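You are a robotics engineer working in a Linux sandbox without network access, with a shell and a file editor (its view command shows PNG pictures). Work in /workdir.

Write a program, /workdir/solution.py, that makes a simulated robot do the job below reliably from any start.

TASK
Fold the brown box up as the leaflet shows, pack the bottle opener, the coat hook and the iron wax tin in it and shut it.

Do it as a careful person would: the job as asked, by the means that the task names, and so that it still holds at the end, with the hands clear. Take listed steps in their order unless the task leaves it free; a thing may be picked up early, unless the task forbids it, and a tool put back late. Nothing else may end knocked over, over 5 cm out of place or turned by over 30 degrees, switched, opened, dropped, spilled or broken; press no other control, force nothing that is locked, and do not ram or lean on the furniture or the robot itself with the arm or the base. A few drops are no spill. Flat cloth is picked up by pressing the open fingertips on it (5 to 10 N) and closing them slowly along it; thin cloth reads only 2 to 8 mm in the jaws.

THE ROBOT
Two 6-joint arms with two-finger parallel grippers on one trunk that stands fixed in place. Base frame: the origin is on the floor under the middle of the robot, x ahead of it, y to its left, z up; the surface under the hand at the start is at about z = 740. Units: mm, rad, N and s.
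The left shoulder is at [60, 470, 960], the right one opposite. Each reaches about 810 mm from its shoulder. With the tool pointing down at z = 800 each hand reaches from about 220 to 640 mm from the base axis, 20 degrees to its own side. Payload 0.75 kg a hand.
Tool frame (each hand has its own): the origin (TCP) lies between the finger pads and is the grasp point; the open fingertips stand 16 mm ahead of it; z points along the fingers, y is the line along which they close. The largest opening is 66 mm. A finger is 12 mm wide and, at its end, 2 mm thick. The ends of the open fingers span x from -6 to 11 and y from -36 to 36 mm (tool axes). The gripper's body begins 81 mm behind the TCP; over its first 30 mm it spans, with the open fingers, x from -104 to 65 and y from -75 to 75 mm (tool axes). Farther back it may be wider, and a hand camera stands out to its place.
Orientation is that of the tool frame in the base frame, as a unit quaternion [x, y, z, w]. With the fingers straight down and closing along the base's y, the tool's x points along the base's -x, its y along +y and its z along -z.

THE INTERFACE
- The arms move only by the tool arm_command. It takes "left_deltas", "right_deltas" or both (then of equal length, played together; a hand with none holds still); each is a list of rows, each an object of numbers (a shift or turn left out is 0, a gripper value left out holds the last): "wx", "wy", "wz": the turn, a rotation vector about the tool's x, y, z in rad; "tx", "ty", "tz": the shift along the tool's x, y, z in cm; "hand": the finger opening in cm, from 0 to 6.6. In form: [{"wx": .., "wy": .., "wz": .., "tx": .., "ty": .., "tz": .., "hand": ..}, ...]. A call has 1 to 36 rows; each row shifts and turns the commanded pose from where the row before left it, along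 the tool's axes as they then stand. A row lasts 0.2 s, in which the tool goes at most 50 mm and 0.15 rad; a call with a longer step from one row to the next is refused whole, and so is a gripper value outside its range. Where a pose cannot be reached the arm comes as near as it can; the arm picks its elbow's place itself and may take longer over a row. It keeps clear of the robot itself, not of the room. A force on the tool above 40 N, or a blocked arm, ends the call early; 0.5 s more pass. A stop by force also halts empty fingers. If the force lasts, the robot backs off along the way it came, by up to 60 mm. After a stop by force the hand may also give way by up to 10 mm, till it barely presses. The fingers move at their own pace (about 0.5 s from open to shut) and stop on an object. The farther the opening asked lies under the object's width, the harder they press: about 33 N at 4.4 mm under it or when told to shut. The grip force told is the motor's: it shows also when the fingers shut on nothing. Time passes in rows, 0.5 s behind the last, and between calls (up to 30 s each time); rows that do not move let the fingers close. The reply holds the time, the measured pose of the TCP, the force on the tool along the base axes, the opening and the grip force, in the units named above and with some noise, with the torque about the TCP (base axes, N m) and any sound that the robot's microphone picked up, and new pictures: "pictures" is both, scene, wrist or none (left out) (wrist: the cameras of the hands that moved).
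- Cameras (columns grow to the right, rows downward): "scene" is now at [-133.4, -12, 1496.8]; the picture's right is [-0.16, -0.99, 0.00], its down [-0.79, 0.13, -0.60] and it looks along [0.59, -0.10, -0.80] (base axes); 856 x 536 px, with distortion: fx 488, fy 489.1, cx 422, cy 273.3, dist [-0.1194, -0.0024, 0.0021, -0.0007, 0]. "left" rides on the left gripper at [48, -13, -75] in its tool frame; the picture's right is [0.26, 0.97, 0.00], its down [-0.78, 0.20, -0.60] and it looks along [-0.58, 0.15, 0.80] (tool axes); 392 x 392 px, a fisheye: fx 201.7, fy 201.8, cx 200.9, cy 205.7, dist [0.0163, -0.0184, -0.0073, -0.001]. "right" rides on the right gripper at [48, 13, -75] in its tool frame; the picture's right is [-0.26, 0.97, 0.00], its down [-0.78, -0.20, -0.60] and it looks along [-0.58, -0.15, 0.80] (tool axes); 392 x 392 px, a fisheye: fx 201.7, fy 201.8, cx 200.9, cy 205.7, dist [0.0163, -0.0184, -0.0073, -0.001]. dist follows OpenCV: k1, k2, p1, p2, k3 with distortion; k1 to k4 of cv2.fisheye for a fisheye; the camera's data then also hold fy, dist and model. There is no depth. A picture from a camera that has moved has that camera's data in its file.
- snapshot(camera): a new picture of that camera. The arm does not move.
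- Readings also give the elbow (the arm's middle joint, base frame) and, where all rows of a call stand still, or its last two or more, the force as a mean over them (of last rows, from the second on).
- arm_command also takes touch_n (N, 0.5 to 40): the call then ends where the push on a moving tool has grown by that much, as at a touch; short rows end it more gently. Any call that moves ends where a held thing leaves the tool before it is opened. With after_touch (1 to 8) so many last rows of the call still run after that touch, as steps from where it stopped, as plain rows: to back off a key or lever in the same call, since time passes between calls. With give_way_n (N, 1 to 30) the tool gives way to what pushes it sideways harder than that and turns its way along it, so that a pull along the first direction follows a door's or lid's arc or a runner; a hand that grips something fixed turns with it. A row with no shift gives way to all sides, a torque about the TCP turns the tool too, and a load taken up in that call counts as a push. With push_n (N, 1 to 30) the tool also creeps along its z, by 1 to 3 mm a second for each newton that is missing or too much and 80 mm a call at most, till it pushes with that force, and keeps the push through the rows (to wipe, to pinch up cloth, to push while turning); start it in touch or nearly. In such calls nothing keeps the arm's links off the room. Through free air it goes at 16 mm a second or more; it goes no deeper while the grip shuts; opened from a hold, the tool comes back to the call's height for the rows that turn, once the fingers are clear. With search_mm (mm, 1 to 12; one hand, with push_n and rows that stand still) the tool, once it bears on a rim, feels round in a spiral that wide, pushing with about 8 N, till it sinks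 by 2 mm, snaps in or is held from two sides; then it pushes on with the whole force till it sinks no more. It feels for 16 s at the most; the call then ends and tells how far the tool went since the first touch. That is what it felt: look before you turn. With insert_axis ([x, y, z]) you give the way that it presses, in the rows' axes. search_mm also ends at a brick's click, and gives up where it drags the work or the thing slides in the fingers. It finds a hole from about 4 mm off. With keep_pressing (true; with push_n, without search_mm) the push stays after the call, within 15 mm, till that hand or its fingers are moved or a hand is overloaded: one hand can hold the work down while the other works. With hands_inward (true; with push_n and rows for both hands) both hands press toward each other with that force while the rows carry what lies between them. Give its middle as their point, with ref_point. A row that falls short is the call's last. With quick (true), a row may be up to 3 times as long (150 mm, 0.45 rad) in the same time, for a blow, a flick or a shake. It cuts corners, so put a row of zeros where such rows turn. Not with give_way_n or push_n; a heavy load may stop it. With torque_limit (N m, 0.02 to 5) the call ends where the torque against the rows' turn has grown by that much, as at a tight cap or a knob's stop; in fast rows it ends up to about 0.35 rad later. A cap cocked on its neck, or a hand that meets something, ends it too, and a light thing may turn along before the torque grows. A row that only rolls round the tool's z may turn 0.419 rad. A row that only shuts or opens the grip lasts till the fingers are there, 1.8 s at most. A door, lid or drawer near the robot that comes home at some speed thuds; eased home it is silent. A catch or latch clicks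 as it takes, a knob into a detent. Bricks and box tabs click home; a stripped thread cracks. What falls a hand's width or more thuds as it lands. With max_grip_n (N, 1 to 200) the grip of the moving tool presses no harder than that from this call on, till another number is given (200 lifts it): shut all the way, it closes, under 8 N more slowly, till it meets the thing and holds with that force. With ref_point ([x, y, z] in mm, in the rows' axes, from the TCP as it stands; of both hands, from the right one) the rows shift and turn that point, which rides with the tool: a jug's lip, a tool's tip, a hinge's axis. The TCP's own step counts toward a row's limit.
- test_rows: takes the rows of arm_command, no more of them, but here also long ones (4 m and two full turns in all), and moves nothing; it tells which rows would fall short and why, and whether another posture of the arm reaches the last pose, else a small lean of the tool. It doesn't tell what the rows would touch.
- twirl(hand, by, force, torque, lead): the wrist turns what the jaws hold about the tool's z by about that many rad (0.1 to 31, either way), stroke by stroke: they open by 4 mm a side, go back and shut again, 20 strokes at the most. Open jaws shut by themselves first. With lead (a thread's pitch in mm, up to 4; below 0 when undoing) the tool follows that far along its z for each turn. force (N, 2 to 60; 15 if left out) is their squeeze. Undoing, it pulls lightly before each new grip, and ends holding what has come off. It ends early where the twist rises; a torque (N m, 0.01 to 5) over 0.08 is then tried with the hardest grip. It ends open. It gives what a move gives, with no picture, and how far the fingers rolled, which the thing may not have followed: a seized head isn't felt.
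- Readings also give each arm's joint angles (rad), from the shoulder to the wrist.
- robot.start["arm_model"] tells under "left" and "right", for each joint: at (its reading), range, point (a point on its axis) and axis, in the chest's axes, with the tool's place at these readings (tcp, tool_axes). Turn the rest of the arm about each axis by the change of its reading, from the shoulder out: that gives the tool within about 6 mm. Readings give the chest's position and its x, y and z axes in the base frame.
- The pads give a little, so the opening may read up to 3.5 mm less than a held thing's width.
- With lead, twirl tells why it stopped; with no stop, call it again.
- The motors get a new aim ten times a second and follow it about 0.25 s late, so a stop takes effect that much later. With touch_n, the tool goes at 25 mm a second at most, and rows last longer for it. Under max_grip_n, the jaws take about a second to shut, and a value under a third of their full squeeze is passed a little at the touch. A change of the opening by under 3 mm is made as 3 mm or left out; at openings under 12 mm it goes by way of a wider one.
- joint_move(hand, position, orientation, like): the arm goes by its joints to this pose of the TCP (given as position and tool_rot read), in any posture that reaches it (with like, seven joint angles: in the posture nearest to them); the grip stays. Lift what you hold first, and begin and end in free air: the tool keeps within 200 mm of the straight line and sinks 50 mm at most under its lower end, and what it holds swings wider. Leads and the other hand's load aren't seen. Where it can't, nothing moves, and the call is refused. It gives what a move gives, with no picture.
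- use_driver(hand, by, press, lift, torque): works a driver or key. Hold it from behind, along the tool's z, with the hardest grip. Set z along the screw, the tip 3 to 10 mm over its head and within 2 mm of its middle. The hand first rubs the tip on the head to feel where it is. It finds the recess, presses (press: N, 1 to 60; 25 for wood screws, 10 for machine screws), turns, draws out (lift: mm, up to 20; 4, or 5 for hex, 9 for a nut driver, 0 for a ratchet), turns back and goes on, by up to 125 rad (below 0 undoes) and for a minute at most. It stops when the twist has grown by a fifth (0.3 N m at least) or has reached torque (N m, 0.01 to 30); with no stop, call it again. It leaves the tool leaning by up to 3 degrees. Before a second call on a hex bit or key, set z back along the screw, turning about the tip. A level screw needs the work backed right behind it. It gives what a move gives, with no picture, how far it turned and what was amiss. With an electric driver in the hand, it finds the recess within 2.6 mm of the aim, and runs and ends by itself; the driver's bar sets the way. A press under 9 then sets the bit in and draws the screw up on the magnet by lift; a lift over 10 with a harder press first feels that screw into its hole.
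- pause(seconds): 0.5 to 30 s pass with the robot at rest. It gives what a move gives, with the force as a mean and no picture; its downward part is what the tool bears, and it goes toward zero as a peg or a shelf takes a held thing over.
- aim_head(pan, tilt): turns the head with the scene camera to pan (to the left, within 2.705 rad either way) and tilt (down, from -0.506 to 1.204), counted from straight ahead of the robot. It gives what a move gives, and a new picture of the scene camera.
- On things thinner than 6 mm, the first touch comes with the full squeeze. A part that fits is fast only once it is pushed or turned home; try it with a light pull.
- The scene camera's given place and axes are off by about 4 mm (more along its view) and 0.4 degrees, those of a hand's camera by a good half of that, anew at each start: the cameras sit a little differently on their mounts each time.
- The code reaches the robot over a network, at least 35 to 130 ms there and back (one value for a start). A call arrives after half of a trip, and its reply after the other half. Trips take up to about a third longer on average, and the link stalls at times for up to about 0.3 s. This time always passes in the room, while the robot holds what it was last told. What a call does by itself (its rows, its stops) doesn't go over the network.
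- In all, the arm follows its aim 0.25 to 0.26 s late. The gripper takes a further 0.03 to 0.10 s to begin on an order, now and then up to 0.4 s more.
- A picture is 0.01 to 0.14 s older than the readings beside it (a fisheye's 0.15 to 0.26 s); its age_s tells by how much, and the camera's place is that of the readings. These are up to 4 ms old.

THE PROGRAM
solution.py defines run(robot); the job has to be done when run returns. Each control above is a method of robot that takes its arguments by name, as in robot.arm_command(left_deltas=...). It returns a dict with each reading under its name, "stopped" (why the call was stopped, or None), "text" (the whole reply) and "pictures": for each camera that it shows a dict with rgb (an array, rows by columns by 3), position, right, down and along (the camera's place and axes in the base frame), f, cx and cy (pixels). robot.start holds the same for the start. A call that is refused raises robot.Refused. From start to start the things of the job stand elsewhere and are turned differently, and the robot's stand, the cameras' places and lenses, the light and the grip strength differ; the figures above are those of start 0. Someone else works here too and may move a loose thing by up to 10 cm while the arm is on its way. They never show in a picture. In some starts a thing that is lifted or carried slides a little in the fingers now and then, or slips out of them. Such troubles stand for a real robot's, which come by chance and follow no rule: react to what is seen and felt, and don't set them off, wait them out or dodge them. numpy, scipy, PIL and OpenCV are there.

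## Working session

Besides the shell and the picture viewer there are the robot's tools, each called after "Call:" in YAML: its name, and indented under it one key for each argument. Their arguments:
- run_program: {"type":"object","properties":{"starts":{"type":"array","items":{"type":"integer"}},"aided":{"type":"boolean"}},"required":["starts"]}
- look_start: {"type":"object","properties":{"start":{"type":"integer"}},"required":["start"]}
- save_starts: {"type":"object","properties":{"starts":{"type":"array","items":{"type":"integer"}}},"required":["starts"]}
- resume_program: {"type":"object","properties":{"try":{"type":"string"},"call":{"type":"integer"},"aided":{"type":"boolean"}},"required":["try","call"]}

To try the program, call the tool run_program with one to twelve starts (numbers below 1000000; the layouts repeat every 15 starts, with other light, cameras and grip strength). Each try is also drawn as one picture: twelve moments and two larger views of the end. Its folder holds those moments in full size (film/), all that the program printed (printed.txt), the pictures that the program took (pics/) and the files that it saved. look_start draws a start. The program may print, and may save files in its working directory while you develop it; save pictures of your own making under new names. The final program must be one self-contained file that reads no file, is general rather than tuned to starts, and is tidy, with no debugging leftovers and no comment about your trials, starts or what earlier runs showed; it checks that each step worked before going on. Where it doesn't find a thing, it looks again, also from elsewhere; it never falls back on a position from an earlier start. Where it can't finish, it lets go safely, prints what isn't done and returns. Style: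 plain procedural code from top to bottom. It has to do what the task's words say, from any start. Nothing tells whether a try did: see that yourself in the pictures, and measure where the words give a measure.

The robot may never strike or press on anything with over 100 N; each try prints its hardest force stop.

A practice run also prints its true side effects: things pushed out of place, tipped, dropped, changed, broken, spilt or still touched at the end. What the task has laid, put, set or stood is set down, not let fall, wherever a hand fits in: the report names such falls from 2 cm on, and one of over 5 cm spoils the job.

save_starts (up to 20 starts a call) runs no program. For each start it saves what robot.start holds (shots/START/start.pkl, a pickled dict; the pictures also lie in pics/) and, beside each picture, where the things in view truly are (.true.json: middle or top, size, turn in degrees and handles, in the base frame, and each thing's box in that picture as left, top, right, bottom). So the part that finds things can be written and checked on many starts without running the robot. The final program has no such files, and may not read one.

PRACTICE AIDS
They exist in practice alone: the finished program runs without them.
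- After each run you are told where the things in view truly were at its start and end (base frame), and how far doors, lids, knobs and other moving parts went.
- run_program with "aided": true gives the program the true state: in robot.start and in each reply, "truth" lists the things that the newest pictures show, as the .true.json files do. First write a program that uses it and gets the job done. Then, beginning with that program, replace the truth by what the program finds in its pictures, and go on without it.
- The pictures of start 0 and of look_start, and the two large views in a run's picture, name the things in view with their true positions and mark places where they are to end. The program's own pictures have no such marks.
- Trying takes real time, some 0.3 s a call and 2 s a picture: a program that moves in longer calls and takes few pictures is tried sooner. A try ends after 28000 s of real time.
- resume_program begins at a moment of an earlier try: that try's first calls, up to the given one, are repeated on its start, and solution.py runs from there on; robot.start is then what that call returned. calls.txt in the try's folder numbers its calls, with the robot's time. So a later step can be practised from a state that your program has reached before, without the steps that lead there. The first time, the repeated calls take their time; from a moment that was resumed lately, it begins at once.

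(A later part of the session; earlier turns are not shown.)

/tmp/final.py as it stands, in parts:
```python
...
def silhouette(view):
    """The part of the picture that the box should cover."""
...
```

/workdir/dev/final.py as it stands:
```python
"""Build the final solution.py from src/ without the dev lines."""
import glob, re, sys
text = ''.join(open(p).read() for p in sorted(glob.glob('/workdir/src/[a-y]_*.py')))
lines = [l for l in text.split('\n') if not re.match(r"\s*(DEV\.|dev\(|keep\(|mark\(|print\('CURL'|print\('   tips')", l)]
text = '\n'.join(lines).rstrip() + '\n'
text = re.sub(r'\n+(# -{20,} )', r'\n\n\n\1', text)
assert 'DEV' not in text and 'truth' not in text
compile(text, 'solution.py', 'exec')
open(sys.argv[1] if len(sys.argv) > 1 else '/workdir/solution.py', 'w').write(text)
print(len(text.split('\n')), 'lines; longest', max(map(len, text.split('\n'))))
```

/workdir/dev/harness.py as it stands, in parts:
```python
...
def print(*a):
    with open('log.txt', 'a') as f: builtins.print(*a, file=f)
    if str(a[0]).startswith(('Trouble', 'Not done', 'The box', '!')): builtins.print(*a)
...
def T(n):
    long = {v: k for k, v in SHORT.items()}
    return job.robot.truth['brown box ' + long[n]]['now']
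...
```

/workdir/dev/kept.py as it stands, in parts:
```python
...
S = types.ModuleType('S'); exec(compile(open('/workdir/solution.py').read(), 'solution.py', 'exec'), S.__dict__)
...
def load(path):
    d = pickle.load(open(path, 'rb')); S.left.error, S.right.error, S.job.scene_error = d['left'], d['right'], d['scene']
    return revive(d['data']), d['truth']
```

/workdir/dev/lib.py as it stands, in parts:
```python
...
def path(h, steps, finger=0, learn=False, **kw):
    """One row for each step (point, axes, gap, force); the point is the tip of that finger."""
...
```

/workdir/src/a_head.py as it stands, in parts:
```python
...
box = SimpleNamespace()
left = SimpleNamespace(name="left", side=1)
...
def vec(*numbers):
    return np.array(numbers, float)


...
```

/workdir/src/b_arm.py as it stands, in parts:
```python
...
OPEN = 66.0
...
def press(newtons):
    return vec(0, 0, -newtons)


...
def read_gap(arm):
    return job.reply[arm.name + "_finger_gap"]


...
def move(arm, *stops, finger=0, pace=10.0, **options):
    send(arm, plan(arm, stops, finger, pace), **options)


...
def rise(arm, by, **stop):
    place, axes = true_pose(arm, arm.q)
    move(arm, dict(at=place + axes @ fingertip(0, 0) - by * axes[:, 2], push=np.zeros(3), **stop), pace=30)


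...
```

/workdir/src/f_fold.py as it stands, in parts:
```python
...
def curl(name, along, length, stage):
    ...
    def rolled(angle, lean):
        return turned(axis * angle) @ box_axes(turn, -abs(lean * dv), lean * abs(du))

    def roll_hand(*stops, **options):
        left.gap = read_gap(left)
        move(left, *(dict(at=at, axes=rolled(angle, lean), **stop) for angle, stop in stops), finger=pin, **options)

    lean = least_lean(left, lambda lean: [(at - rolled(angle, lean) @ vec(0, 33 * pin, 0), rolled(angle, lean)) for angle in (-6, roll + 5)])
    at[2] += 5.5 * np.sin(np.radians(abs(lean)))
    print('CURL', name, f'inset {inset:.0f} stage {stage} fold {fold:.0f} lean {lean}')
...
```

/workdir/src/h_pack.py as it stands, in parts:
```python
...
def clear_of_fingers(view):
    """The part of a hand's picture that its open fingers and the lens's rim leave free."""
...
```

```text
truly, at the end (base frame, mm): brown box middle [344.0, 37.0, 741.0], turned 0.0 degrees; bottle opener middle [297.0, 42.0, 751.0], turned 90.0 degrees; brown box inside top [344.0, 39.0, 743.0], turned 0.0 degrees; coat hook middle [370.0, 39.0, 752.0], turned -90.0 degrees; iron wax tin middle [342.0, 19.0, 752.0], turned -23.0 degrees; brown box back wall middle [344.0, 114.0, 766.0], turned to 88.0 degrees (shut 90.0, open 0.0); brown box left back ear middle [280.0, 110.0, 766.0], turned to 90.4 degrees (shut 90.0, open 0.0); scrap tray middle [377.0, -680.0, 752.0], turned -90.0 degrees; brown box right back ear middle [408.0, 108.0, 766.0], turned to 93.3 degrees (shut 90.0, open 0.0); brown box lid middle [344.0, 44.0, 787.0], turned to 94.4 degrees (shut 90.0, open 0.0); brown box wall top middle [343.0, -37.0, 791.0], turned to 80.9 degrees (shut 90.0, open 0.0); brown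 box left lid wing middle [257.0, 42.0, 769.0], turned to 90.0 degrees (shut 90.0, open 0.0); brown box front wall middle [343.0, -40.0, 766.0], turned to 89.5 degrees (shut 90.0, open 0.0); brown box right lid wing middle [429.0, 41.0, 769.0], turned to 95.8 degrees (shut 90.0, open 0.0); brown box left side middle [252.0, 38.0, 766.0], turned to 89.7 degrees (shut 90.0, open 0.0); brown box inner wall middle [343.0, -33.0, 767.0], turned to 98.1 degrees (shut 90.0, open 0.0)
truly, parts that move: brown box front wall turns from 90 (shut) to 0 (open) degrees: -0 at the start, -0.6 to 90.5 on the way, 89.5 at the end; brown box right side turns from 90 (shut) to 0 (open) degrees: 0 at the start, 0 to 147.1 on the way, 89.8 at the end; brown box back wall turns from 90 (shut) to 0 (open) degrees: -0 at the start, -1 to 90.6 on the way, 88 at the end; brown box wall top turns from 90 (shut) to 0 (open) degrees: -0 at the start, -0.2 to 98.3 on the way, 80.9 at the end; brown box left side turns from 90 (shut) to 0 (open) degrees: 0 at the start, 0 to 150.3 on the way, 89.7 at the end; brown box right front ear turns from 90 (shut) to 0 (open) degrees: -0 at the start, -25.3 to 147.5 on the way, 89.6 at the end; brown box right back ear turns from 90 (shut) to 0 (open) degrees: 0 at the start, -25.6 to 157.7 on the way, 93.3 at the end; brown box inner wall turns from 90 (shut) to 0 (open) degrees: -0 at the start, -1.5 to 107.8 on the way, 98.1 at the end
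The box is folded, packed and shut.

start 38: the program ran to its end; ended at 1253 s after 724 calls; force stops 0; side effects: none; picture: runs/078_start38/film.png
truly, at the start (base frame, mm): brown box middle [441.0, 164.0, 741.0], turned 0.0 degrees; bottle opener middle [375.0, -138.0, 748.0], turned 12.0 degrees; brown box inside top [441.0, 166.0, 743.0], turned 0.0 degrees; coat hook middle [643.0, -240.0, 749.0], turned 4.0 degrees; iron wax tin middle [375.0, -242.0, 749.0], turned -61.0 degrees; brown box left front ear middle [326.0, 61.0, 741.0], turned to -0.0 degrees (shut 90.0, open 0.0); brown box left side middle [325.0, 164.0, 741.0], turned to 0.0 degrees (shut 90.0, open 0.0); brown box front wall middle [442.0, 63.0, 741.0], turned to -0.0 degrees (shut 90.0, open 0.0); brown box wall top middle [442.0, 35.0, 741.0], turned to -0.0 degrees (shut 90.0, open 0.0); brown box inner wall middle [442.0, 8.0, 741.0], turned to -0.0 degrees (shut 90.0, open 0.0); brown box left back ear middle [325.0, 264.0, 741.0], turned to 0.0 degrees (shut 90.0, open 0.0); brown box back wall middle [441.0, 266.0, 741.0], turned to -0.0 degrees (shut 90.0, open 0.0); brown box right front ear middle [558.0, 63.0, 741.0], turned to -0.0 degrees (shut 90.0, open 0.0); brown box right side middle [557.0, 165.0, 741.0], turned to 0.0 degrees (shut 90.0, open 0.0); brown box left lid wing middle [334.0, 364.0, 741.0], turned to 0.0 degrees (shut 90.0, open 0.0); brown box right back ear middle [557.0, 266.0, 741.0], turned to 0.0 degrees (shut 90.0, open 0.0)
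truly, at the end (base frame, mm): brown box middle [343.0, 39.0, 741.0], turned 0.0 degrees; bottle opener middle [294.0, 44.0, 751.0], turned 89.0 degrees; brown box inside top [343.0, 40.0, 743.0], turned 0.0 degrees; iron wax tin middle [341.0, 22.0, 752.0], turned 30.0 degrees; brown box back wall middle [343.0, 116.0, 766.0], turned to 87.7 degrees (shut 90.0, open 0.0); scrap tray middle [477.0, -630.0, 752.0], turned -90.0 degrees; brown box left back ear middle [279.0, 112.0, 766.0], turned to 91.1 degrees (shut 90.0, open 0.0); brown box right back ear middle [407.0, 111.0, 766.0], turned to 91.3 degrees (shut 90.0, open 0.0); brown box lid middle [343.0, 45.0, 788.0], turned to 94.1 degrees (shut 90.0, open 0.0); brown box wall top middle [342.0, -35.0, 791.0], turned to 81.2 degrees (shut 90.0, open 0.0); brown box left lid wing middle [256.0, 44.0, 769.0], turned to 90.3 degrees (shut 90.0, open 0.0); brown box front wall middle [342.0, -38.0, 766.0], turned to 89.5 degrees (shut 90.0, open 0.0); brown box right lid wing middle [428.0, 42.0, 769.0], turned to 95.5 degrees (shut 90.0, open 0.0); brown box left side middle [251.0, 39.0, 766.0], turned to 89.7 degrees (shut 90.0, open 0.0); brown box inner wall middle [342.0, -31.0, 767.0], turned to 97.9 degrees (shut 90.0, open 0.0); leaflet middle [730.0, 311.0, 873.0], turned -91.0 degrees
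truly, parts that move: brown box left front ear turns from 90 (shut) to 0 (open) degrees: -0 at the start, -27.8 to 147.6 on the way, 89.6 at the end; brown box left side turns from 90 (shut) to 0 (open) degrees: 0 at the start, 0 to 148.2 on the way, 89.7 at the end; brown box front wall turns from 90 (shut) to 0 (open) degrees: -0 at the start, -0.3 to 90.6 on the way, 89.5 at the end; brown box wall top turns from 90 (shut) to 0 (open) degrees: -0 at the start, -0.2 to 98.5 on the way, 81.2 at the end; brown box inner wall turns from 90 (shut) to 0 (open) degrees: -0 at the start, -1.4 to 109.2 on the way, 97.9 at the end; brown box left back ear turns from 90 (shut) to 0 (open) degrees: 0 at the start, -27.8 to 157.1 on the way, 91.1 at the end; brown box back wall turns from 90 (shut) to 0 (open) degrees: -0 at the start, -0.9 to 90.6 on the way, 87.7 at the end; brown box right front ear turns from 90 (shut) to 0 (open) degrees: -0 at the start, -25.9 to 147.9 on the way, 89.6 at the end
The box is folded, packed and shut.

start 40: the program ran to its end; ended at 1070 s after 707 calls; force stops 0; side effects: none; picture: runs/078_start40/film.png
truly, at the start (base frame, mm): brown box middle [406.0, 96.0, 741.0], turned 34.0 degrees; bottle opener middle [322.0, -144.0, 748.0], turned 157.0 degrees; brown box inside top [405.0, 97.0, 743.0], turned 34.0 degrees; coat hook middle [400.0, -255.0, 749.0], turned -89.0 degrees; iron wax tin middle [521.0, -321.0, 749.0], turned 31.0 degrees; brown box left side middle [310.0, 31.0, 741.0], turned to 0.0 degrees (shut 90.0, open 0.0); brown box left front ear middle [367.0, -54.0, 741.0], turned to -0.0 degrees (shut 90.0, open 0.0); brown box back wall middle [350.0, 180.0, 741.0], turned to -0.0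 degrees (shut 90.0, open 0.0); brown box left back ear middle [254.0, 115.0, 741.0], turned to 0.0 degrees (shut 90.0, open 0.0); brown box front wall middle [462.0, 11.0, 741.0], turned to -0.0 degrees (shut 90.0, open 0.0); brown box inner wall middle [493.0, -35.0, 741.0], turned to -0.0 degrees (shut 90.0, open 0.0); brown box lid middle [297.0, 260.0, 741.0], turned to -0.0 degrees (shut 90.0, open 0.0); brown box left lid wing middle [207.0, 204.0, 741.0], turned to 0.0 degrees (shut 90.0, open 0.0); brown box wall top middle [478.0, -12.0, 741.0], turned to -0.0 degrees (shut 90.0, open 0.0); brown box right side middle [503.0, 160.0, 741.0], turned to 0.0 degrees (shut 90.0, open 0.0); brown box right back ear middle [447.0, 244.0, 741.0], turned to 0.0 degrees (shut 90.0, open 0.0)
truly, at the end (base frame, mm): brown box middle [361.0, 332.0, 742.0], turned 177.0 degrees; bottle opener middle [322.0, -144.0, 748.0], turned 157.0 degrees; brown box inside top [361.0, 330.0, 743.0], turned 177.0 degrees; coat hook middle [400.0, -255.0, 749.0], turned -89.0 degrees; iron wax tin middle [521.0, -321.0, 749.0], turned 31.0 degrees; brown box front wall middle [367.0, 433.0, 741.0], turned to 0.0 degrees (shut 90.0, open 0.0); brown box right front ear middle [252.0, 441.0, 750.0], turned to 0.3 degrees (shut 90.0, open 0.0); brown box wall top middle [368.0, 461.0, 741.0], turned to -0.0 degrees (shut 90.0, open 0.0); brown box right side middle [246.0, 338.0, 749.0], turned to 18.8 degrees (shut 90.0, open 0.0); brown box inner wall middle [370.0, 488.0, 742.0], turned to 0.0 degrees (shut 90.0, open 0.0); brown box right back ear middle [246.0, 242.0, 763.0], turned to 32.8 degrees (shut 90.0, open 0.0); brown box left front ear middle [482.0, 427.0, 747.0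], turned to -0.3 degrees (shut 90.0, open 0.0); brown box left side middle [476.0, 325.0, 748.0], turned to 14.2 degrees (shut 90.0, open 0.0); brown box back wall middle [355.0, 231.0, 742.0], turned to -0.0 degrees (shut 90.0, open 0.0); brown box left back ear middle [470.0, 225.0, 748.0], turned to 0.0 degrees (shut 90.0, open 0.0); brown box lid middle [350.0, 135.0, 742.0], turned to 0.0 degrees (shut 90.0, open 0.0)
truly, parts that move: brown box left side turns from 90 (shut) to 0 (open) degrees: 0 at the start, 0 to 22.2 on the way, 14.2 at the end; brown box left front ear turns from 90 (shut) to 0 (open) degrees: -0 at the start, -0.3 to 1.1 on the way, -0.3 at the end; brown box back wall turns from 90 (shut) to 0 (open) degrees: -0 at the start, -3 to 4.5 on the way, -0 at the end; brown box left back ear turns from 90 (shut) to 0 (open) degrees: 0 at the start, -0.2 to 3.5 on the way, 0 at the end; brown box front wall turns from 90 (shut) to 0 (open) degrees: -0 at the start, -0.1 to 0.6 on the way, 0 at the end; brown box inner wall turns from 90 (shut) to 0 (open) degrees: -0 at the start, -0 to 0.2 on the way, 0 at the end; brown box lid turns from 90 (shut) to 0 (open) degrees: -0 at the start, -2 to 4.3 on the way, 0 at the end; brown box left lid wing turns from 90 (shut) to 0 (open) degrees: 0 at the start, 0 to 1.6 on the way, 0.8 at the end
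Trouble in folding the sides: the left arm was stopped on its way
Trouble in folding the sides: the left arm was stopped on its way
Trouble in folding the sides: the left arm was stopped on its way
Trouble in folding the sides: the left arm was stopped on its way
Trouble in folding the sides: the left arm was stopped on its way
Trouble in folding the sides: the left arm was stopped on its way
Not done: folding the sides

start 42: the program ran to its end; ended at 1258 s after 699 calls; force stops 0; side effects: none; picture: runs/078_start42/film.png
truly, at the start (base frame, mm): brown box middle [431.0, 54.0, 741.0], turned 4.0 degrees; bottle opener middle [628.0, -166.0, 748.0], turned 15.0 degrees; brown box inside top [431.0, 56.0, 743.0], turned 4.0 degrees; coat hook middle [582.0, -327.0, 749.0], turned -23.0 degrees; iron wax tin middle [488.0, -207.0, 749.0], turned 119.0 degrees; brown box inner wall middle [443.0, -102.0, 741.0], turned to -0.0 degrees (shut 90.0, open 0.0); brown box wall top middle [441.0, -74.0, 741.0], turned to -0.0 degrees (shut 90.0, open 0.0); brown box left side middle [315.0, 45.0, 741.0], turned to 0.0 degrees (shut 90.0, open 0.0); brown box left back ear middle [307.0, 146.0, 741.0], turned to 0.0 degrees (shut 90.0, open 0.0); brown box front wall middle [439.0, -47.0, 741.0], turned to -0.0 degrees (shut 90.0, open 0.0); brown box left front ear middle [323.0, -57.0, 741.0], turned to -0.0 degrees (shut 90.0, open 0.0); brown box back wall middle [423.0, 155.0, 741.0], turned to -0.0 degrees (shut 90.0, open 0.0); brown box left lid wing middle [310.0, 246.0, 741.0], turned to 0.0 degrees (shut 90.0, open 0.0); brown box right front ear middle [554.0, -39.0, 741.0], turned to -0.0 degrees (shut 90.0, open 0.0);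 brown box lid middle [415.0, 251.0, 741.0], turned to 0.0 degrees (shut 90.0, open 0.0); brown box right side middle [547.0, 63.0, 741.0], turned to 0.0 degrees (shut 90.0, open 0.0)
truly, at the end (base frame, mm): brown box middle [340.0, 43.0, 741.0], turned 0.0 degrees; brown box inside top [340.0, 45.0, 743.0], turned 0.0 degrees; coat hook middle [365.0, 50.0, 752.0], turned -89.0 degrees; iron wax tin middle [338.0, 28.0, 752.0], turned -149.0 degrees; brown box back wall middle [339.0, 121.0, 766.0], turned to 87.6 degrees (shut 90.0, open 0.0); brown box left back ear middle [275.0, 116.0, 766.0], turned to 90.3 degrees (shut 90.0, open 0.0); brown box right back ear middle [404.0, 117.0, 766.0], turned to 90.3 degrees (shut 90.0, open 0.0); brown box lid middle [340.0, 50.0, 788.0], turned to 94.4 degrees (shut 90.0, open 0.0); brown box wall top middle [341.0, -30.0, 791.0], turned to 82.0 degrees (shut 90.0, open 0.0); brown box left lid wing middle [253.0, 47.0, 769.0], turned to 90.2 degrees (shut 90.0, open 0.0); brown box right lid wing middle [426.0, 48.0, 769.0], turned to 92.5 degrees (shut 90.0, open 0.0); brown box left side middle [248.0, 42.0, 766.0], turned to 89.6 degrees (shut 90.0, open 0.0); brown box front wall middle [341.0, -34.0, 766.0], turned to 89.5 degrees (shut 90.0, open 0.0); brown box right side middle [432.0, 44.0, 766.0], turned to 89.7 degrees (shut 90.0, open 0.0); scrap tray middle [477.0, -730.0, 752.0], turned -90.0 degrees; brown box inner wall middle [341.0, -27.0, 767.0], turned to 97.1 degrees (shut 90.0, open 0.0)
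truly, parts that move: brown box inner wall turns from 90 (shut) to 0 (open) degrees: -0 at the start, -1.1 to 109.9 on the way, 97.1 at the end; brown box wall top turns from 90 (shut) to 0 (open) degrees: -0 at the start, -0.2 to 98 on the way, 82 at the end; brown box left side turns from 90 (shut) to 0 (open) degrees: 0 at the start, 0 to 148.2 on the way, 89.6 at the end; brown box left back ear turns from 90 (shut) to 0 (open) degrees: 0 at the start, -28.1 to 158.2 on the way, 90.3 at the end; brown box front wall turns from 90 (shut) to 0 (open) degrees: -0 at the start, -2.5 to 90.6 on the way, 89.5 at the end; brown box left front ear turns from 90 (shut) to 0 (open) degrees: -0 at the start, -27.8 to 148.3 on the way, 89.6 at the end; brown box back wall turns from 90 (shut) to 0 (open) degrees: -0 at the start, -0.4 to 90.6 on the way, 87.6 at the end; brown box left lid wing turns from 90 (shut) to 0 (open) degrees: 0 at the start, 0 to 156.5 on the way, 90.2 at the end
The box is folded, packed and shut.

start 44: the program ran to its end; ended at 1158 s after 657 calls; force stops 0; side effects: none; picture: runs/078_start44/film.png
truly, at the start (base frame, mm): brown box middle [431.0, 166.0, 741.0], turned 5.0 degrees; bottle opener middle [318.0, -108.0, 748.0], turned -123.0 degrees; brown box inside top [431.0, 168.0, 743.0], turned 5.0 degrees; coat hook middle [366.0, -299.0, 749.0], turned 46.0 degrees; iron wax tin middle [504.0, -215.0, 749.0], turned 140.0 degrees; brown box left side middle [315.0, 157.0, 741.0], turned to 0.0 degrees (shut 90.0, open 0.0); brown box left front ear middle [323.0, 55.0, 741.0], turned to -0.0 degrees (shut 90.0, open 0.0); brown box front wall middle [439.0, 65.0, 741.0], turned to -0.0 degrees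 (shut 90.0, open 0.0); brown box wall top middle [441.0, 37.0, 741.0], turned to -0.0 degrees (shut 90.0, open 0.0); brown box left back ear middle [307.0, 257.0, 741.0], turned to 0.0 degrees (shut 90.0, open 0.0); brown box inner wall middle [443.0, 10.0, 741.0], turned to 0.0 degrees (shut 90.0, open 0.0); brown box back wall middle [423.0, 267.0, 741.0], turned to -0.0 degrees (shut 90.0, open 0.0); brown box right side middle [546.0, 175.0, 741.0], turned to 0.0 degrees (shut 90.0, open 0.0); brown box right front ear middle [555.0, 73.0, 741.0], turned to -0.0 degrees (shut 90.0, open 0.0); brown box left lid wing middle [309.0, 357.0, 741.0], turned to 0.0 degrees (shut 90.0, open 0.0); brown box lid middle [415.0, 363.0, 741.0], turned to 0.0 degrees (shut 90.0, open 0.0)
truly, at the end (base frame, mm): brown box middle [340.0, 37.0, 741.0], turned 0.0 degrees; bottle opener middle [292.0, 43.0, 751.0], turned 90.0 degrees; brown box inside top [340.0, 39.0, 743.0], turned 0.0 degrees; coat hook middle [363.0, 41.0, 752.0], turned -89.0 degrees; iron wax tin middle [338.0, 23.0, 752.0], turned -129.0 degrees; brown box back wall middle [340.0, 115.0, 766.0], turned to 87.6 degrees (shut 90.0, open 0.0); brown box left back ear middle [276.0, 111.0, 766.0], turned to 89.6 degrees (shut 90.0, open 0.0); brown box right back ear middle [404.0, 111.0, 766.0], turned to 89.7 degrees (shut 90.0, open 0.0); scrap tray middle [427.0, -680.0, 752.0], turned -90.0 degrees; brown box lid middle [340.0, 44.0, 788.0], turned to 94.3 degrees (shut 90.0, open 0.0); brown box wall top middle [340.0, -36.0, 791.0], turned to 82.1 degrees (shut 90.0, open 0.0); brown box front wall middle [340.0, -39.0, 766.0], turned to 89.5 degrees (shut 90.0, open 0.0); brown box left lid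 wing middle [253.0, 42.0, 769.0], turned to 90.9 degrees (shut 90.0, open 0.0); brown box inner wall middle [340.0, -32.0, 767.0], turned to 97.0 degrees (shut 90.0, open 0.0); brown box right lid wing middle [426.0, 42.0, 769.0], turned to 92.0 degrees (shut 90.0, open 0.0); brown box left side middle [248.0, 38.0, 766.0], turned to 89.8 degrees (shut 90.0, open 0.0)
truly, parts that move: brown box left side turns from 90 (shut) to 0 (open) degrees: 0 at the start, 0 to 152.9 on the way, 89.8 at the end; brown box left front ear turns from 90 (shut) to 0 (open) degrees: -0 at the start, -52.2 to 146.9 on the way, 89.6 at the end; brown box front wall turns from 90 (shut) to 0 (open) degrees: -0 at the start, -0.7 to 90.6 on the way, 89.5 at the end; brown box wall top turns from 90 (shut) to 0 (open) degrees: -0 at the start, -0.2 to 98.1 on the way, 82.1 at the end; brown box left back ear turns from 90 (shut) to 0 (open) degrees: 0 at the start, -52.2 to 157.8 on the way, 89.6 at the end; brown box inner wall turns from 90 (shut) to 0 (open) degrees: 0 at the start, -0.9 to 110.7 on the way, 97 at the end; brown box back wall turns from 90 (shut) to 0 (open) degrees: -0 at the start, -1 to 90.6 on the way, 87.6 at the end; brown box right side turns from 90 (shut) to 0 (open) degrees: 0 at the start, 0 to 148.2 on the way, 89.6 at the end
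The box is folded, packed and shut.
```

```bash
cd /workdir
head -22 runs/078_start30/log.txt | cut -c1-210; echo; grep -v '^ *[0-9]*[lr] \[' runs/078_start40/log.txt | head -34 | cut -c1-190
```

```text
#6 seen 148 0.012 0.97 [438.3  14.   -0.1] box=433,9,0/-1/0
MARK 1 call=6 t=6 
#8 seen 147 0.013 0.97 [438.2  14.7   0. ] 
#32 seen 130 0.078 0.83 [438.   13.8   0.1] 
#32 seen 151 0.081 0.82 [437.9   9.7   0.1] 
#43 touch 2.9 box=433,10,0/-1/0
#43 survey 2.9 [ 0.1  0.6  0.8  1.4 -1.9 -0.5 -0.9 -1.7 -0.4 -0.4 -0.9  1.7  1.7 -2.7  0.1 -0.  -0.1] [439.1  10.8  -0. ] 1524 
#45 seen 326 0.029 0.95 [439.   10.9  -0. ] 
#45 seen 325 0.029 0.95 [439.   10.9  -0. ] 
MARK 2 call=45 t=55 
#47 seen 324 0.029 0.95 [439.   10.9  -0. ] 
#47 seen 324 0.029 0.95 [439.   10.9  -0. ] 
#71 seen 272 0.109 0.76 [439.1  11.   -0. ] 
#71 seen 272 0.109 0.76 [439.1  11.   -0. ] 
Trouble in gauging the right hand: the box is not to be seen
#71 where ['<lambda>:1315', 'survey:673', 'check_unmoved:659', 'locate:614'] 
#77 seen 324 0.029 0.95 [439.  11.  -0.] 
#77 seen 324 0.029 0.95 [439.  11.  -0.] 
#101 seen 274 0.110 0.75 [439.1  11.   -0. ] 
#101 seen 274 0.110 0.75 [439.1  11.   -0. ] 
Trouble in gauging the right hand: the box is not to be seen
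#101 where ['<lambda>:1315', 'survey:673', 'check_unmoved:659', 'locate:614'] 

#6 seen 264 0.011 0.91 [404.   97.3  33.5] box=406,96,0/34/0
MARK 1 call=6 t=6 
#8 seen 267 0.011 0.91 [404.   97.3  33.5] 
#32 seen 225 0.009 0.83 [404.4  97.4  33.6] 
#42 touch 3.7 
#42 survey 3.0 [ 0.2  0.6 -0.2 -0.4 -0.1 -2.5  1.  -0.  -1.8 -0.3 -0.7  1.4 -0.3 -3.5 -0.1 -0.  -0.1] [410.   95.8  33.9] 1228 
#44 seen 273 0.007 0.91 [409.8  96.1  33.8] 
MARK 2 call=44 t=52 
#46 seen 272 0.006 0.91 [409.8  96.1  33.8] 
#70 seen 244 0.005 0.80 [409.9  96.   33.8] 
#81 touch 2.4 box=406,96,1/34/0
#81 survey 2.8 [ 0.7  0.2 -0.3 -2.  -0.4 -1.1  1.3  3.8  0.3 -0.1 -0.  -1.6  2.9 -1.5  0.1  0.1  0.1] [409.9  96.   33.8] 1370 
#83 seen 275 0.006 0.91 [409.7  95.8  33.7] 
MARK 3 call=83 t=100 
#86 seen 368 0.006 0.91 [409.6  96.   33.7] near:0.3 
#101 seen 419 0.010 0.97 [405.  180.8   5.2] box=402,181,1/5/0
#116 seen 413 0.008 0.96 [392.4 195.5   0.2] box=389,196,1/0/0
CURL near inset 14 stage 0 fold 0 lean 0
   tips 3.2786073982789503 0.08514310724251573 -3.6/0.75
#135 seen 44 0.287 0.58 [406.9 195.9   0.6] near:47.9 box=419,197,143/1/35 back=-2.9 nw=1.4 lid=-2.0
#135 seen 78 0.015 0.77 [486.3 201.1   1. ] near:4.1 
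#150 seen 7 0.231 0.75 [383.3 183.    0.5] box=287,319,1/-163/0 back=-0.0 nfe=1.1 near=12.8 lid=0.0 fbe=1.0
#150 seen 51 0.029 0.77 [324.1 196.   13.6] 
#165 seen 77 0.058 0.92 [389.6 183.8   4.1] box=369,313,1/-172/0 ffe=0.9
#165 seen 85 0.048 0.94 [395.1 185.   10.5] 
#180 seen 90 0.056 0.91 [398.  188.3  -3.8] box=394,319,0/180/0
#180 seen 74 0.050 0.93 [400.5 188.8   2.9] 
CURL near inset 14 stage 0 fold 4 lean 0
   tips 3.3409214066807635 -0.053964763390695225 -3.6/0.90
#199 seen 106 0.052 0.86 [407.7 189.7  -1. ] near:1.9 box=395,319,1/179/0 back=0.0 nbe=1.1 fbe=8.8 far=21.7
#199 seen 93 0.046 0.87 [398.1 189.9   1.8] near:14.8 
CURL near inset 14 stage 0 fold 2 lean 0
   tips 3.204153080135711 0.14369316752890882 -3.2/0.52
#212 held box=399,316,5/177/3 back=2.6 nbe=1.7 lid=4.3 far=46.7
```

```bash
cd /workdir; awk '/CURL near/{n++} n==1' runs/078_start40/log.txt | head -14 | cut -c1-260; ls runs/078_start40 runs/078_start30 | tr '\n' ' ' | cut -c1-900; cat dev/kept.py | head -30
```

```text
CURL near inset 14 stage 0 fold 0 lean 0
 120l [-111 10 2] e[0 1 0] F22 g66.0/0 box=389,196,0/0/0
 121l [-111 10 2] e[0 1 0] F9 g66.0/0 
 122l [-111 10 2] e[0 1 0] F10 g66.0/0 
 123l [-111 10 2] e[0 1 0] F9 g66.0/0 
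 124l [-111 10 1] e[-1 1 0] F9 g66.0/0 
 125l [-111 10 1] e[-1 1 1] F10 g66.0/0 
 126l [-111 10 1] e[-1 2 1] F11 g64.8/0 box=388,197,0/0/0
   tips 3.2786073982789503 0.08514310724251573 -3.6/0.75
 127l [-111 10 1] e[-4 2 1] F13 g58.6/10 box=385,196,0/0/0
 128l [-111 10 2] e[-4 2 0] F25 g58.3/11 near=2.0
 129l [-101 10 24] e[-0 2 -4] F28 g47.5/0 box=394,194,1/-2/0 near=21.4
#135 seen 44 0.287 0.58 [406.9 195.9   0.6] near:47.9 box=419,197,143/1/35 back=-2.9 nw=1.4 lid=-2.0
#135 seen 78 0.015 0.77 [486.3 201.1   1. ] near:4.1 
runs/078_start30: 0006_seen.pkl 0008_seen.pkl 0032_seen.pkl 0043_survey_left.pkl 0045_seen.pkl 0047_seen.pkl 0071_seen.pkl 0077_seen.pkl 0101_seen.pkl 0107_seen.pkl 0131_seen.pkl 0137_seen.pkl 0161_seen.pkl 0167_seen.pkl 0191_seen.pkl 0197_seen.pkl 0221_seen.pkl calls.txt film film.png log.txt mark_1.pkl mark_2.pkl pics printed.txt solution.py  runs/078_start40: 0006_seen.pkl 0008_seen.pkl 0032_seen.pkl 0042_survey_left.pkl 0044_seen.pkl 0046_seen.pkl 0070_seen.pkl 0081_survey_right.pkl 0083_seen.pkl 0086_seen.pkl 0101_seen.pkl 0116_seen.pkl 0135_seen.pkl 0150_seen.pkl 0165_seen.pkl 0180_seen.pkl 0199_seen.pkl 0217_seen.pkl 0235_seen.pkl 0253_seen.pkl 0271_seen.pkl 0288_seen.pkl 0303_seen.pkl 0321_seen.pkl 0338_seen.pkl 0356_seen.pkl 0368_seen.pkl 0383_seen.pkl 0401_seen.pkl 0419_seen.pkl 0431_seen.pkl 0446_seen.pkl 0464_seen.pkl 0482_seen.pkl 0494_seen.pkl 0509_seen.pkl 0528_seen.pkl 05
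"""Load kept views for offline work."""
import sys, pickle, types, numpy as np, cv2
S = types.ModuleType('S'); exec(compile(open('/workdir/solution.py').read(), 'solution.py', 'exec'), S.__dict__)
def revive(x):
    if isinstance(x, types.SimpleNamespace) and hasattr(x, 'rgb'):
        S.job.reply = None; arm = getattr(S, x.arm) if x.arm else None
        old = S.read_joints; S.read_joints = lambda a: x.q
        blur = cv2.GaussianBlur; cv2.GaussianBlur = lambda im, *a: im
        v = S.make_view(dict(rgb=x.rgb, position=x.place, right=x.axes[:, 0], down=x.axes[:, 1], along=x.axes[:, 2], f=x.focal[0], fy=x.focal[1], cx=x.middle[0], cy=x.middle[1], dist=x.lens), arm)
        S.read_joints = old; cv2.GaussianBlur = blur
        return v
    if isinstance(x, (list, tuple)): return [revive(y) for y in x]
    return x
def load(path):
    d = pickle.load(open(path, 'rb')); S.left.error, S.right.error, S.job.scene_error = d['left'], d['right'], d['scene']
    return revive(d['data']), d['truth']
```

```bash
cd /workdir; cat > /tmp/v.py <<'E'
import sys; sys.path.insert(0,'/workdir/dev')
from kept import *
(views,pose,folds),T=load('/workdir/runs/078_start40/0135_seen.pkl')
a=views[0].rgb.astype(np.uint8)[60:400,130:560]; b=views[1].rgb.astype(np.uint8)
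a=cv2.resize(a,None,fx=392*1.4/340,fy=392*1.4/340); b=cv2.resize(b,(a.shape[0],a.shape[0]))
top=np.hstack([a,b])
(views,pose,folds),T=load('/workdir/runs/078_start30/0071_seen.pkl')
v=views[0]; c=v.rgb.astype(np.uint8)[130:360,250:600]; m=np.dstack([v.card,v.table*0,v.table]).astype(np.uint8)[130:360,250:600]*255
bot=np.hstack([c,m]); bot=cv2.resize(bot,None,fx=top.shape[1]/bot.shape[1],fy=top.shape[1]/bot.shape[1])
cv2.imwrite('/tmp/v.png',np.vstack([top,bot[:,:top.shape[1]]])[...,::-1])
E
python3 /tmp/v.py
```

```text
(no output)
```

View /tmp/v.png

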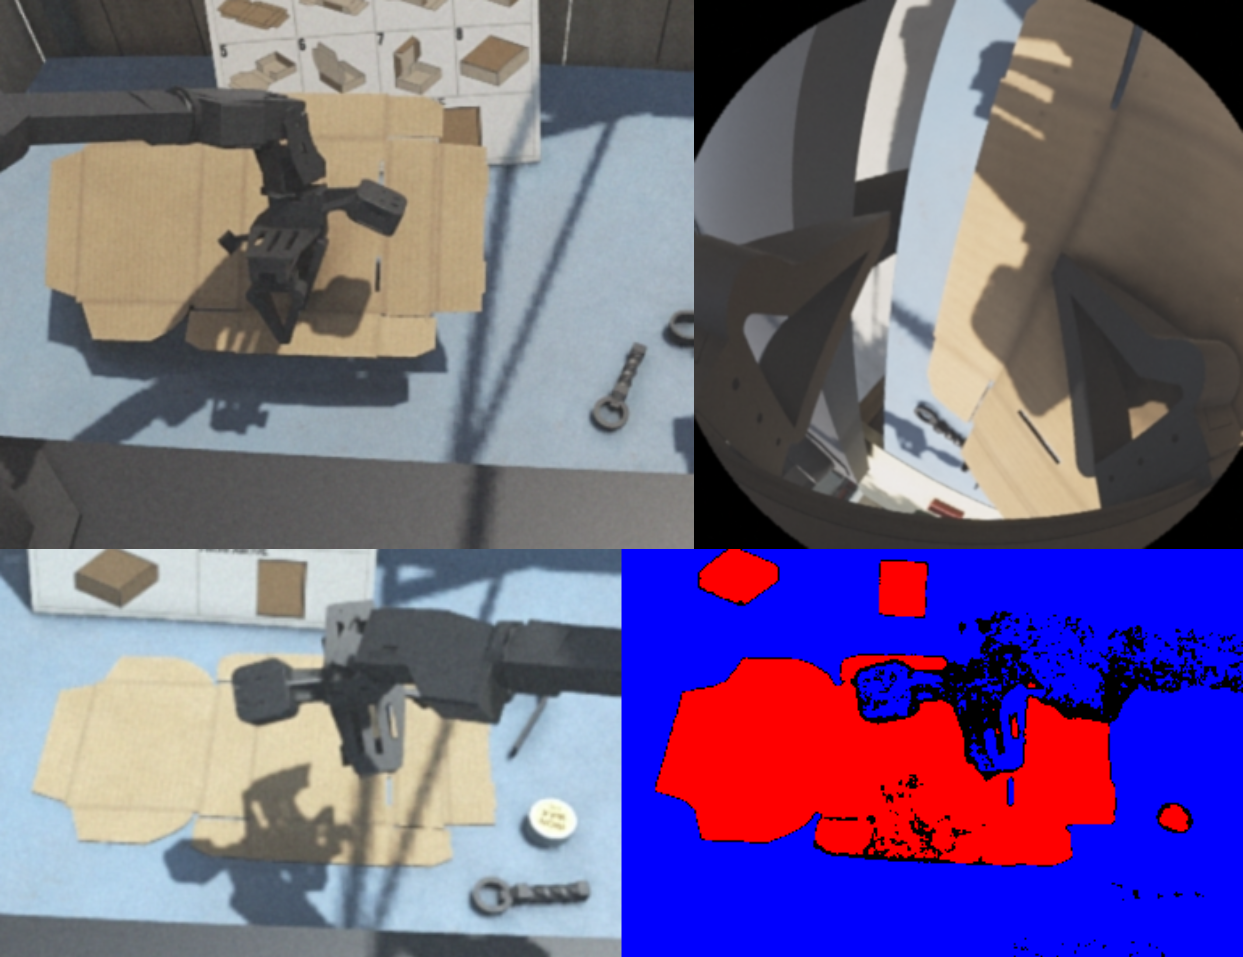

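```bash
cd /workdir; cat > dev/tones.py <<'E'
import sys,glob; sys.path.insert(0,'/workdir/dev')
from kept import *
for d in sorted(glob.glob('/workdir/runs/07[4678]_start*')):
    out=[d[14:]]
    for side in ('left','right'):
        f=glob.glob(d+f'/*survey_{side}.pkl')
        if not f: continue
        (views,touch),T=load(f[0]); t=T['brown box']; S.box.pose=S.vec(t['centre'][0]+2.2,t['centre'][1]-1.7,t['yaw']+.4); S.box.folds=np.zeros(len(S.PANELS))
        for name,vs in (('scene',views[:1]),(side,views[1:]))[side=='right':]:
            C,B,Cb,Bb=[],[],[],[]
            for v in vs:
                m=S.silhouette(v); cl=S.clear_of_fingers(v)>0
                i=(cv2.erode(m,np.ones((9,9)))>0)&cl; o=(cv2.dilate(m,np.ones((25,25)))>cv2.dilate(m,np.ones((11,11))))&cl
                C+=list(v.tone[i]);B+=list(v.tone[o]);Cb+=list(v.bright[i]);Bb+=list(v.bright[o])
            out.append('%s c%.2f(%.2f) t%.2f b%3.0f/%3.0f'%(name[0],np.median(C),np.percentile(C,3),np.median(B),np.median(Cb),np.median(Bb)))
    print(' | '.join(out))
E
python3 dev/tones.py; cat runs/077_start*/log.txt runs/078_start{31,32,34,35,37,38,42,44}/log.txt | awk '$2=="seen"{print $3,$4,$5}' | python3 -c "
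import sys,numpy as np
a=np.array([l.split() for l in sys.stdin],float); print(len(a)); print(np.percentile(a,[0,1,5,50,95,99,100],axis=0).T.round(3))"
python3 - <<'E'
p='/workdir/src/f_fold.py'; s=open(p).read()
a='''    left.gap = read_gap(left)
    move(left, dict(at=at, push=press(7)), dict(gap=OPEN), dict(axes=rolled(roll / 2, lean), at=at + vec(0, 0, 8), push=press(0)),
         finger=pin, pace=7, max_grip_n=15)
    rise(left, 90)
'''
b='''    # The crease can clamp a leaning fingertip, so the hand is rolled upright before it leaves the card.
    left.gap = read_gap(left)
    move(left, dict(at=at, push=press(7)), dict(gap=OPEN), dict(axes=rolled(1, lean), push=press(4)),
         dict(at=at + vec(0, 0, 8), push=press(0)), finger=pin, pace=7, max_grip_n=15)
    rise(left, 90)
'''
assert a in s; open(p,'w').write(s.replace(a,b))
E
sed -n 128,134p runs/078_start40/calls.txt | cut -c1-150
```

```text
074_start15 | s c0.18(0.13) t-0.10 b167/165 | l c0.15(0.10) t-0.08 b187/183 | r c0.13(0.08) t-0.10 b191/192
074_start16 | s c0.21(0.15) t-0.06 b161/158 | l c0.14(0.09) t-0.08 b173/185 | r c0.14(0.08) t-0.09 b179/180
074_start19 | s c0.16(0.13) t-0.08 b197/197 | l c0.14(0.12) t-0.04 b203/206 | r c0.12(0.09) t-0.06 b203/207
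074_start22 | s c0.21(0.02) t-0.06 b166/163 | l c0.14(0.09) t-0.09 b176/182 | r c0.17(0.11) t-0.06 b158/170
074_start23 | s c0.17(0.12) t-0.10 b170/169 | l c0.14(0.11) t-0.07 b176/182 | r c0.14(0.10) t-0.07 b200/209
076_start16 | s c0.21(0.15) t-0.06 b161/158 | l c0.14(0.09) t-0.08 b173/185 | r c0.14(0.08) t-0.09 b179/179
076_start17 | s c0.19(0.16) t-0.08 b175/171 | l c0.13(0.09) t-0.10 b169/163 | r c0.14(0.10) t-0.08 b189/184
076_start19 | s c0.16(0.13) t-0.08 b197/197 | l c0.14(0.12) t-0.04 b203/206 | r c0.12(0.09) t-0.06 b203/207
076_start22 | s c0.21(0.02) t-0.06 b166/163 | l c0.14(0.09) t-0.09 b177/183 | r c0.17(0.11) t-0.06 b158/170
076_start29 | s c0.19(0.17) t-0.07 b211/207 | l c0.12(0.10) t-0.08 b184/184 | r c0.13(0.10) t-0.08 b215/197
077_start18 | s c0.16(0.13) t-0.09 b170/171 | l c0.11(0.09) t-0.08 b190/193 | r c0.13(0.11) t-0.06 b203/213
077_start21 | s c0.18(0.14) t-0.06 b187/185 | l c0.13(0.12) t-0.04 b195/197 | r c0.12(0.10) t-0.06 b203/210
077_start24 | s c0.19(0.13) t-0.08 b199/199 | l c0.15(0.11) t-0.07 b188/194 | r c0.18(0.13) t-0.04 b180/189
077_start26 | s c0.16(0.11) t-0.11 b181/180 | l c0.13(0.09) t-0.09 b183/182 | r c0.14(0.08) t-0.08 b171/175
077_start28 | s c0.15(0.10) t-0.12 b185/184 | l c0.12(0.09) t-0.08 b165/168 | r c0.13(0.09) t-0.08 b173/183
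078_start30 | s c0.11(0.09) t-0.12 b203/205 | l c0.08(0.07) t-0.10 b212/210
078_start31 | s c0.15(0.11) t-0.09 b166/167 | l c0.10(0.08) t-0.08 b188/191 | r c0.09(0.08) t-0.08 b197/199
078_start32 | s c0.18(0.14) t-0.09 b154/152 | l c0.13(0.09) t-0.10 b172/168 | r c0.15(0.11) t-0.07 b177/172
078_start34 | s c0.14(0.10) t-0.12 b168/167 | l c0.11(0.08) t-0.10 b193/193 | r c0.12(0.08) t-0.09 b195/196
078_start35 | s c0.19(0.13) t-0.07 b171/172 | l c0.10(0.08) t-0.11 b183/191 | r c0.17(0.13) t-0.03 b207/209
078_start37 | s c0.16(-0.01) t-0.09 b174/174 | l c0.11(0.09) t-0.08 b181/190 | r c0.13(0.10) t-0.06 b184/192
078_start38 | s c0.19(0.15) t-0.07 b173/171 | l c0.16(0.13) t-0.04 b202/210 | r c0.15(0.11) t-0.06 b180/187
078_start40 | s c0.17(0.00) t-0.08 b171/172 | l c0.12(0.11) t-0.05 b191/199 | r c0.11(0.10) t-0.07 b183/190
078_start42 | s c0.13(0.10) t-0.11 b190/192 | l c0.11(0.09) t-0.07 b211/214 | r c0.12(0.10) t-0.06 b198/202
078_start44 | s c0.19(0.16) t-0.08 b174/170 | l c0.15(0.12) t-0.06 b198/194 | r c0.16(0.13) t-0.05 b180/165
700
[[1.1300e+02 1.4392e+02 1.8695e+02 3.3200e+02 5.1200e+02 5.8701e+02
  6.3100e+02]
 [0.0000e+00 2.0000e-03 3.0000e-03 1.1000e-02 3.0000e-02 4.3000e-02
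  6.7000e-02]
 [5.8000e-01 6.3000e-01 7.2000e-01 9.0000e-01 9.7000e-01 9.8000e-01
  9.9000e-01]]
128 176.9 s arm_command
129 180.2 s arm_command
130 184.7 s pause
131 187.3 s arm_command
132 188.7 s arm_command
133 189.7 s pause
134 189.8 s snapshot
```

```bash
cd /workdir; ls; wc -l src/*; cat dev/mk.sh; cat dev/x.py
```

```text
__pycache__
dev
pics
runs
shots
solution.py
src
src_070
src_076
src_077
src_ctx8
start0
   76 src/a_head.py
  256 src/b_arm.py
   93 src/c_box.py
  191 src/d_see.py
  131 src/e_prep.py
  232 src/f_fold.py
  101 src/g_shut.py
  229 src/h_pack.py
   44 src/i_run.py
 1353 total
cd /workdir && cat src/[a-y]_*.py dev/harness.py ${1:-dev/x.py} > solution.py && python3 -m py_compile solution.py
def run(robot):
    begin(robot); work(0)
```

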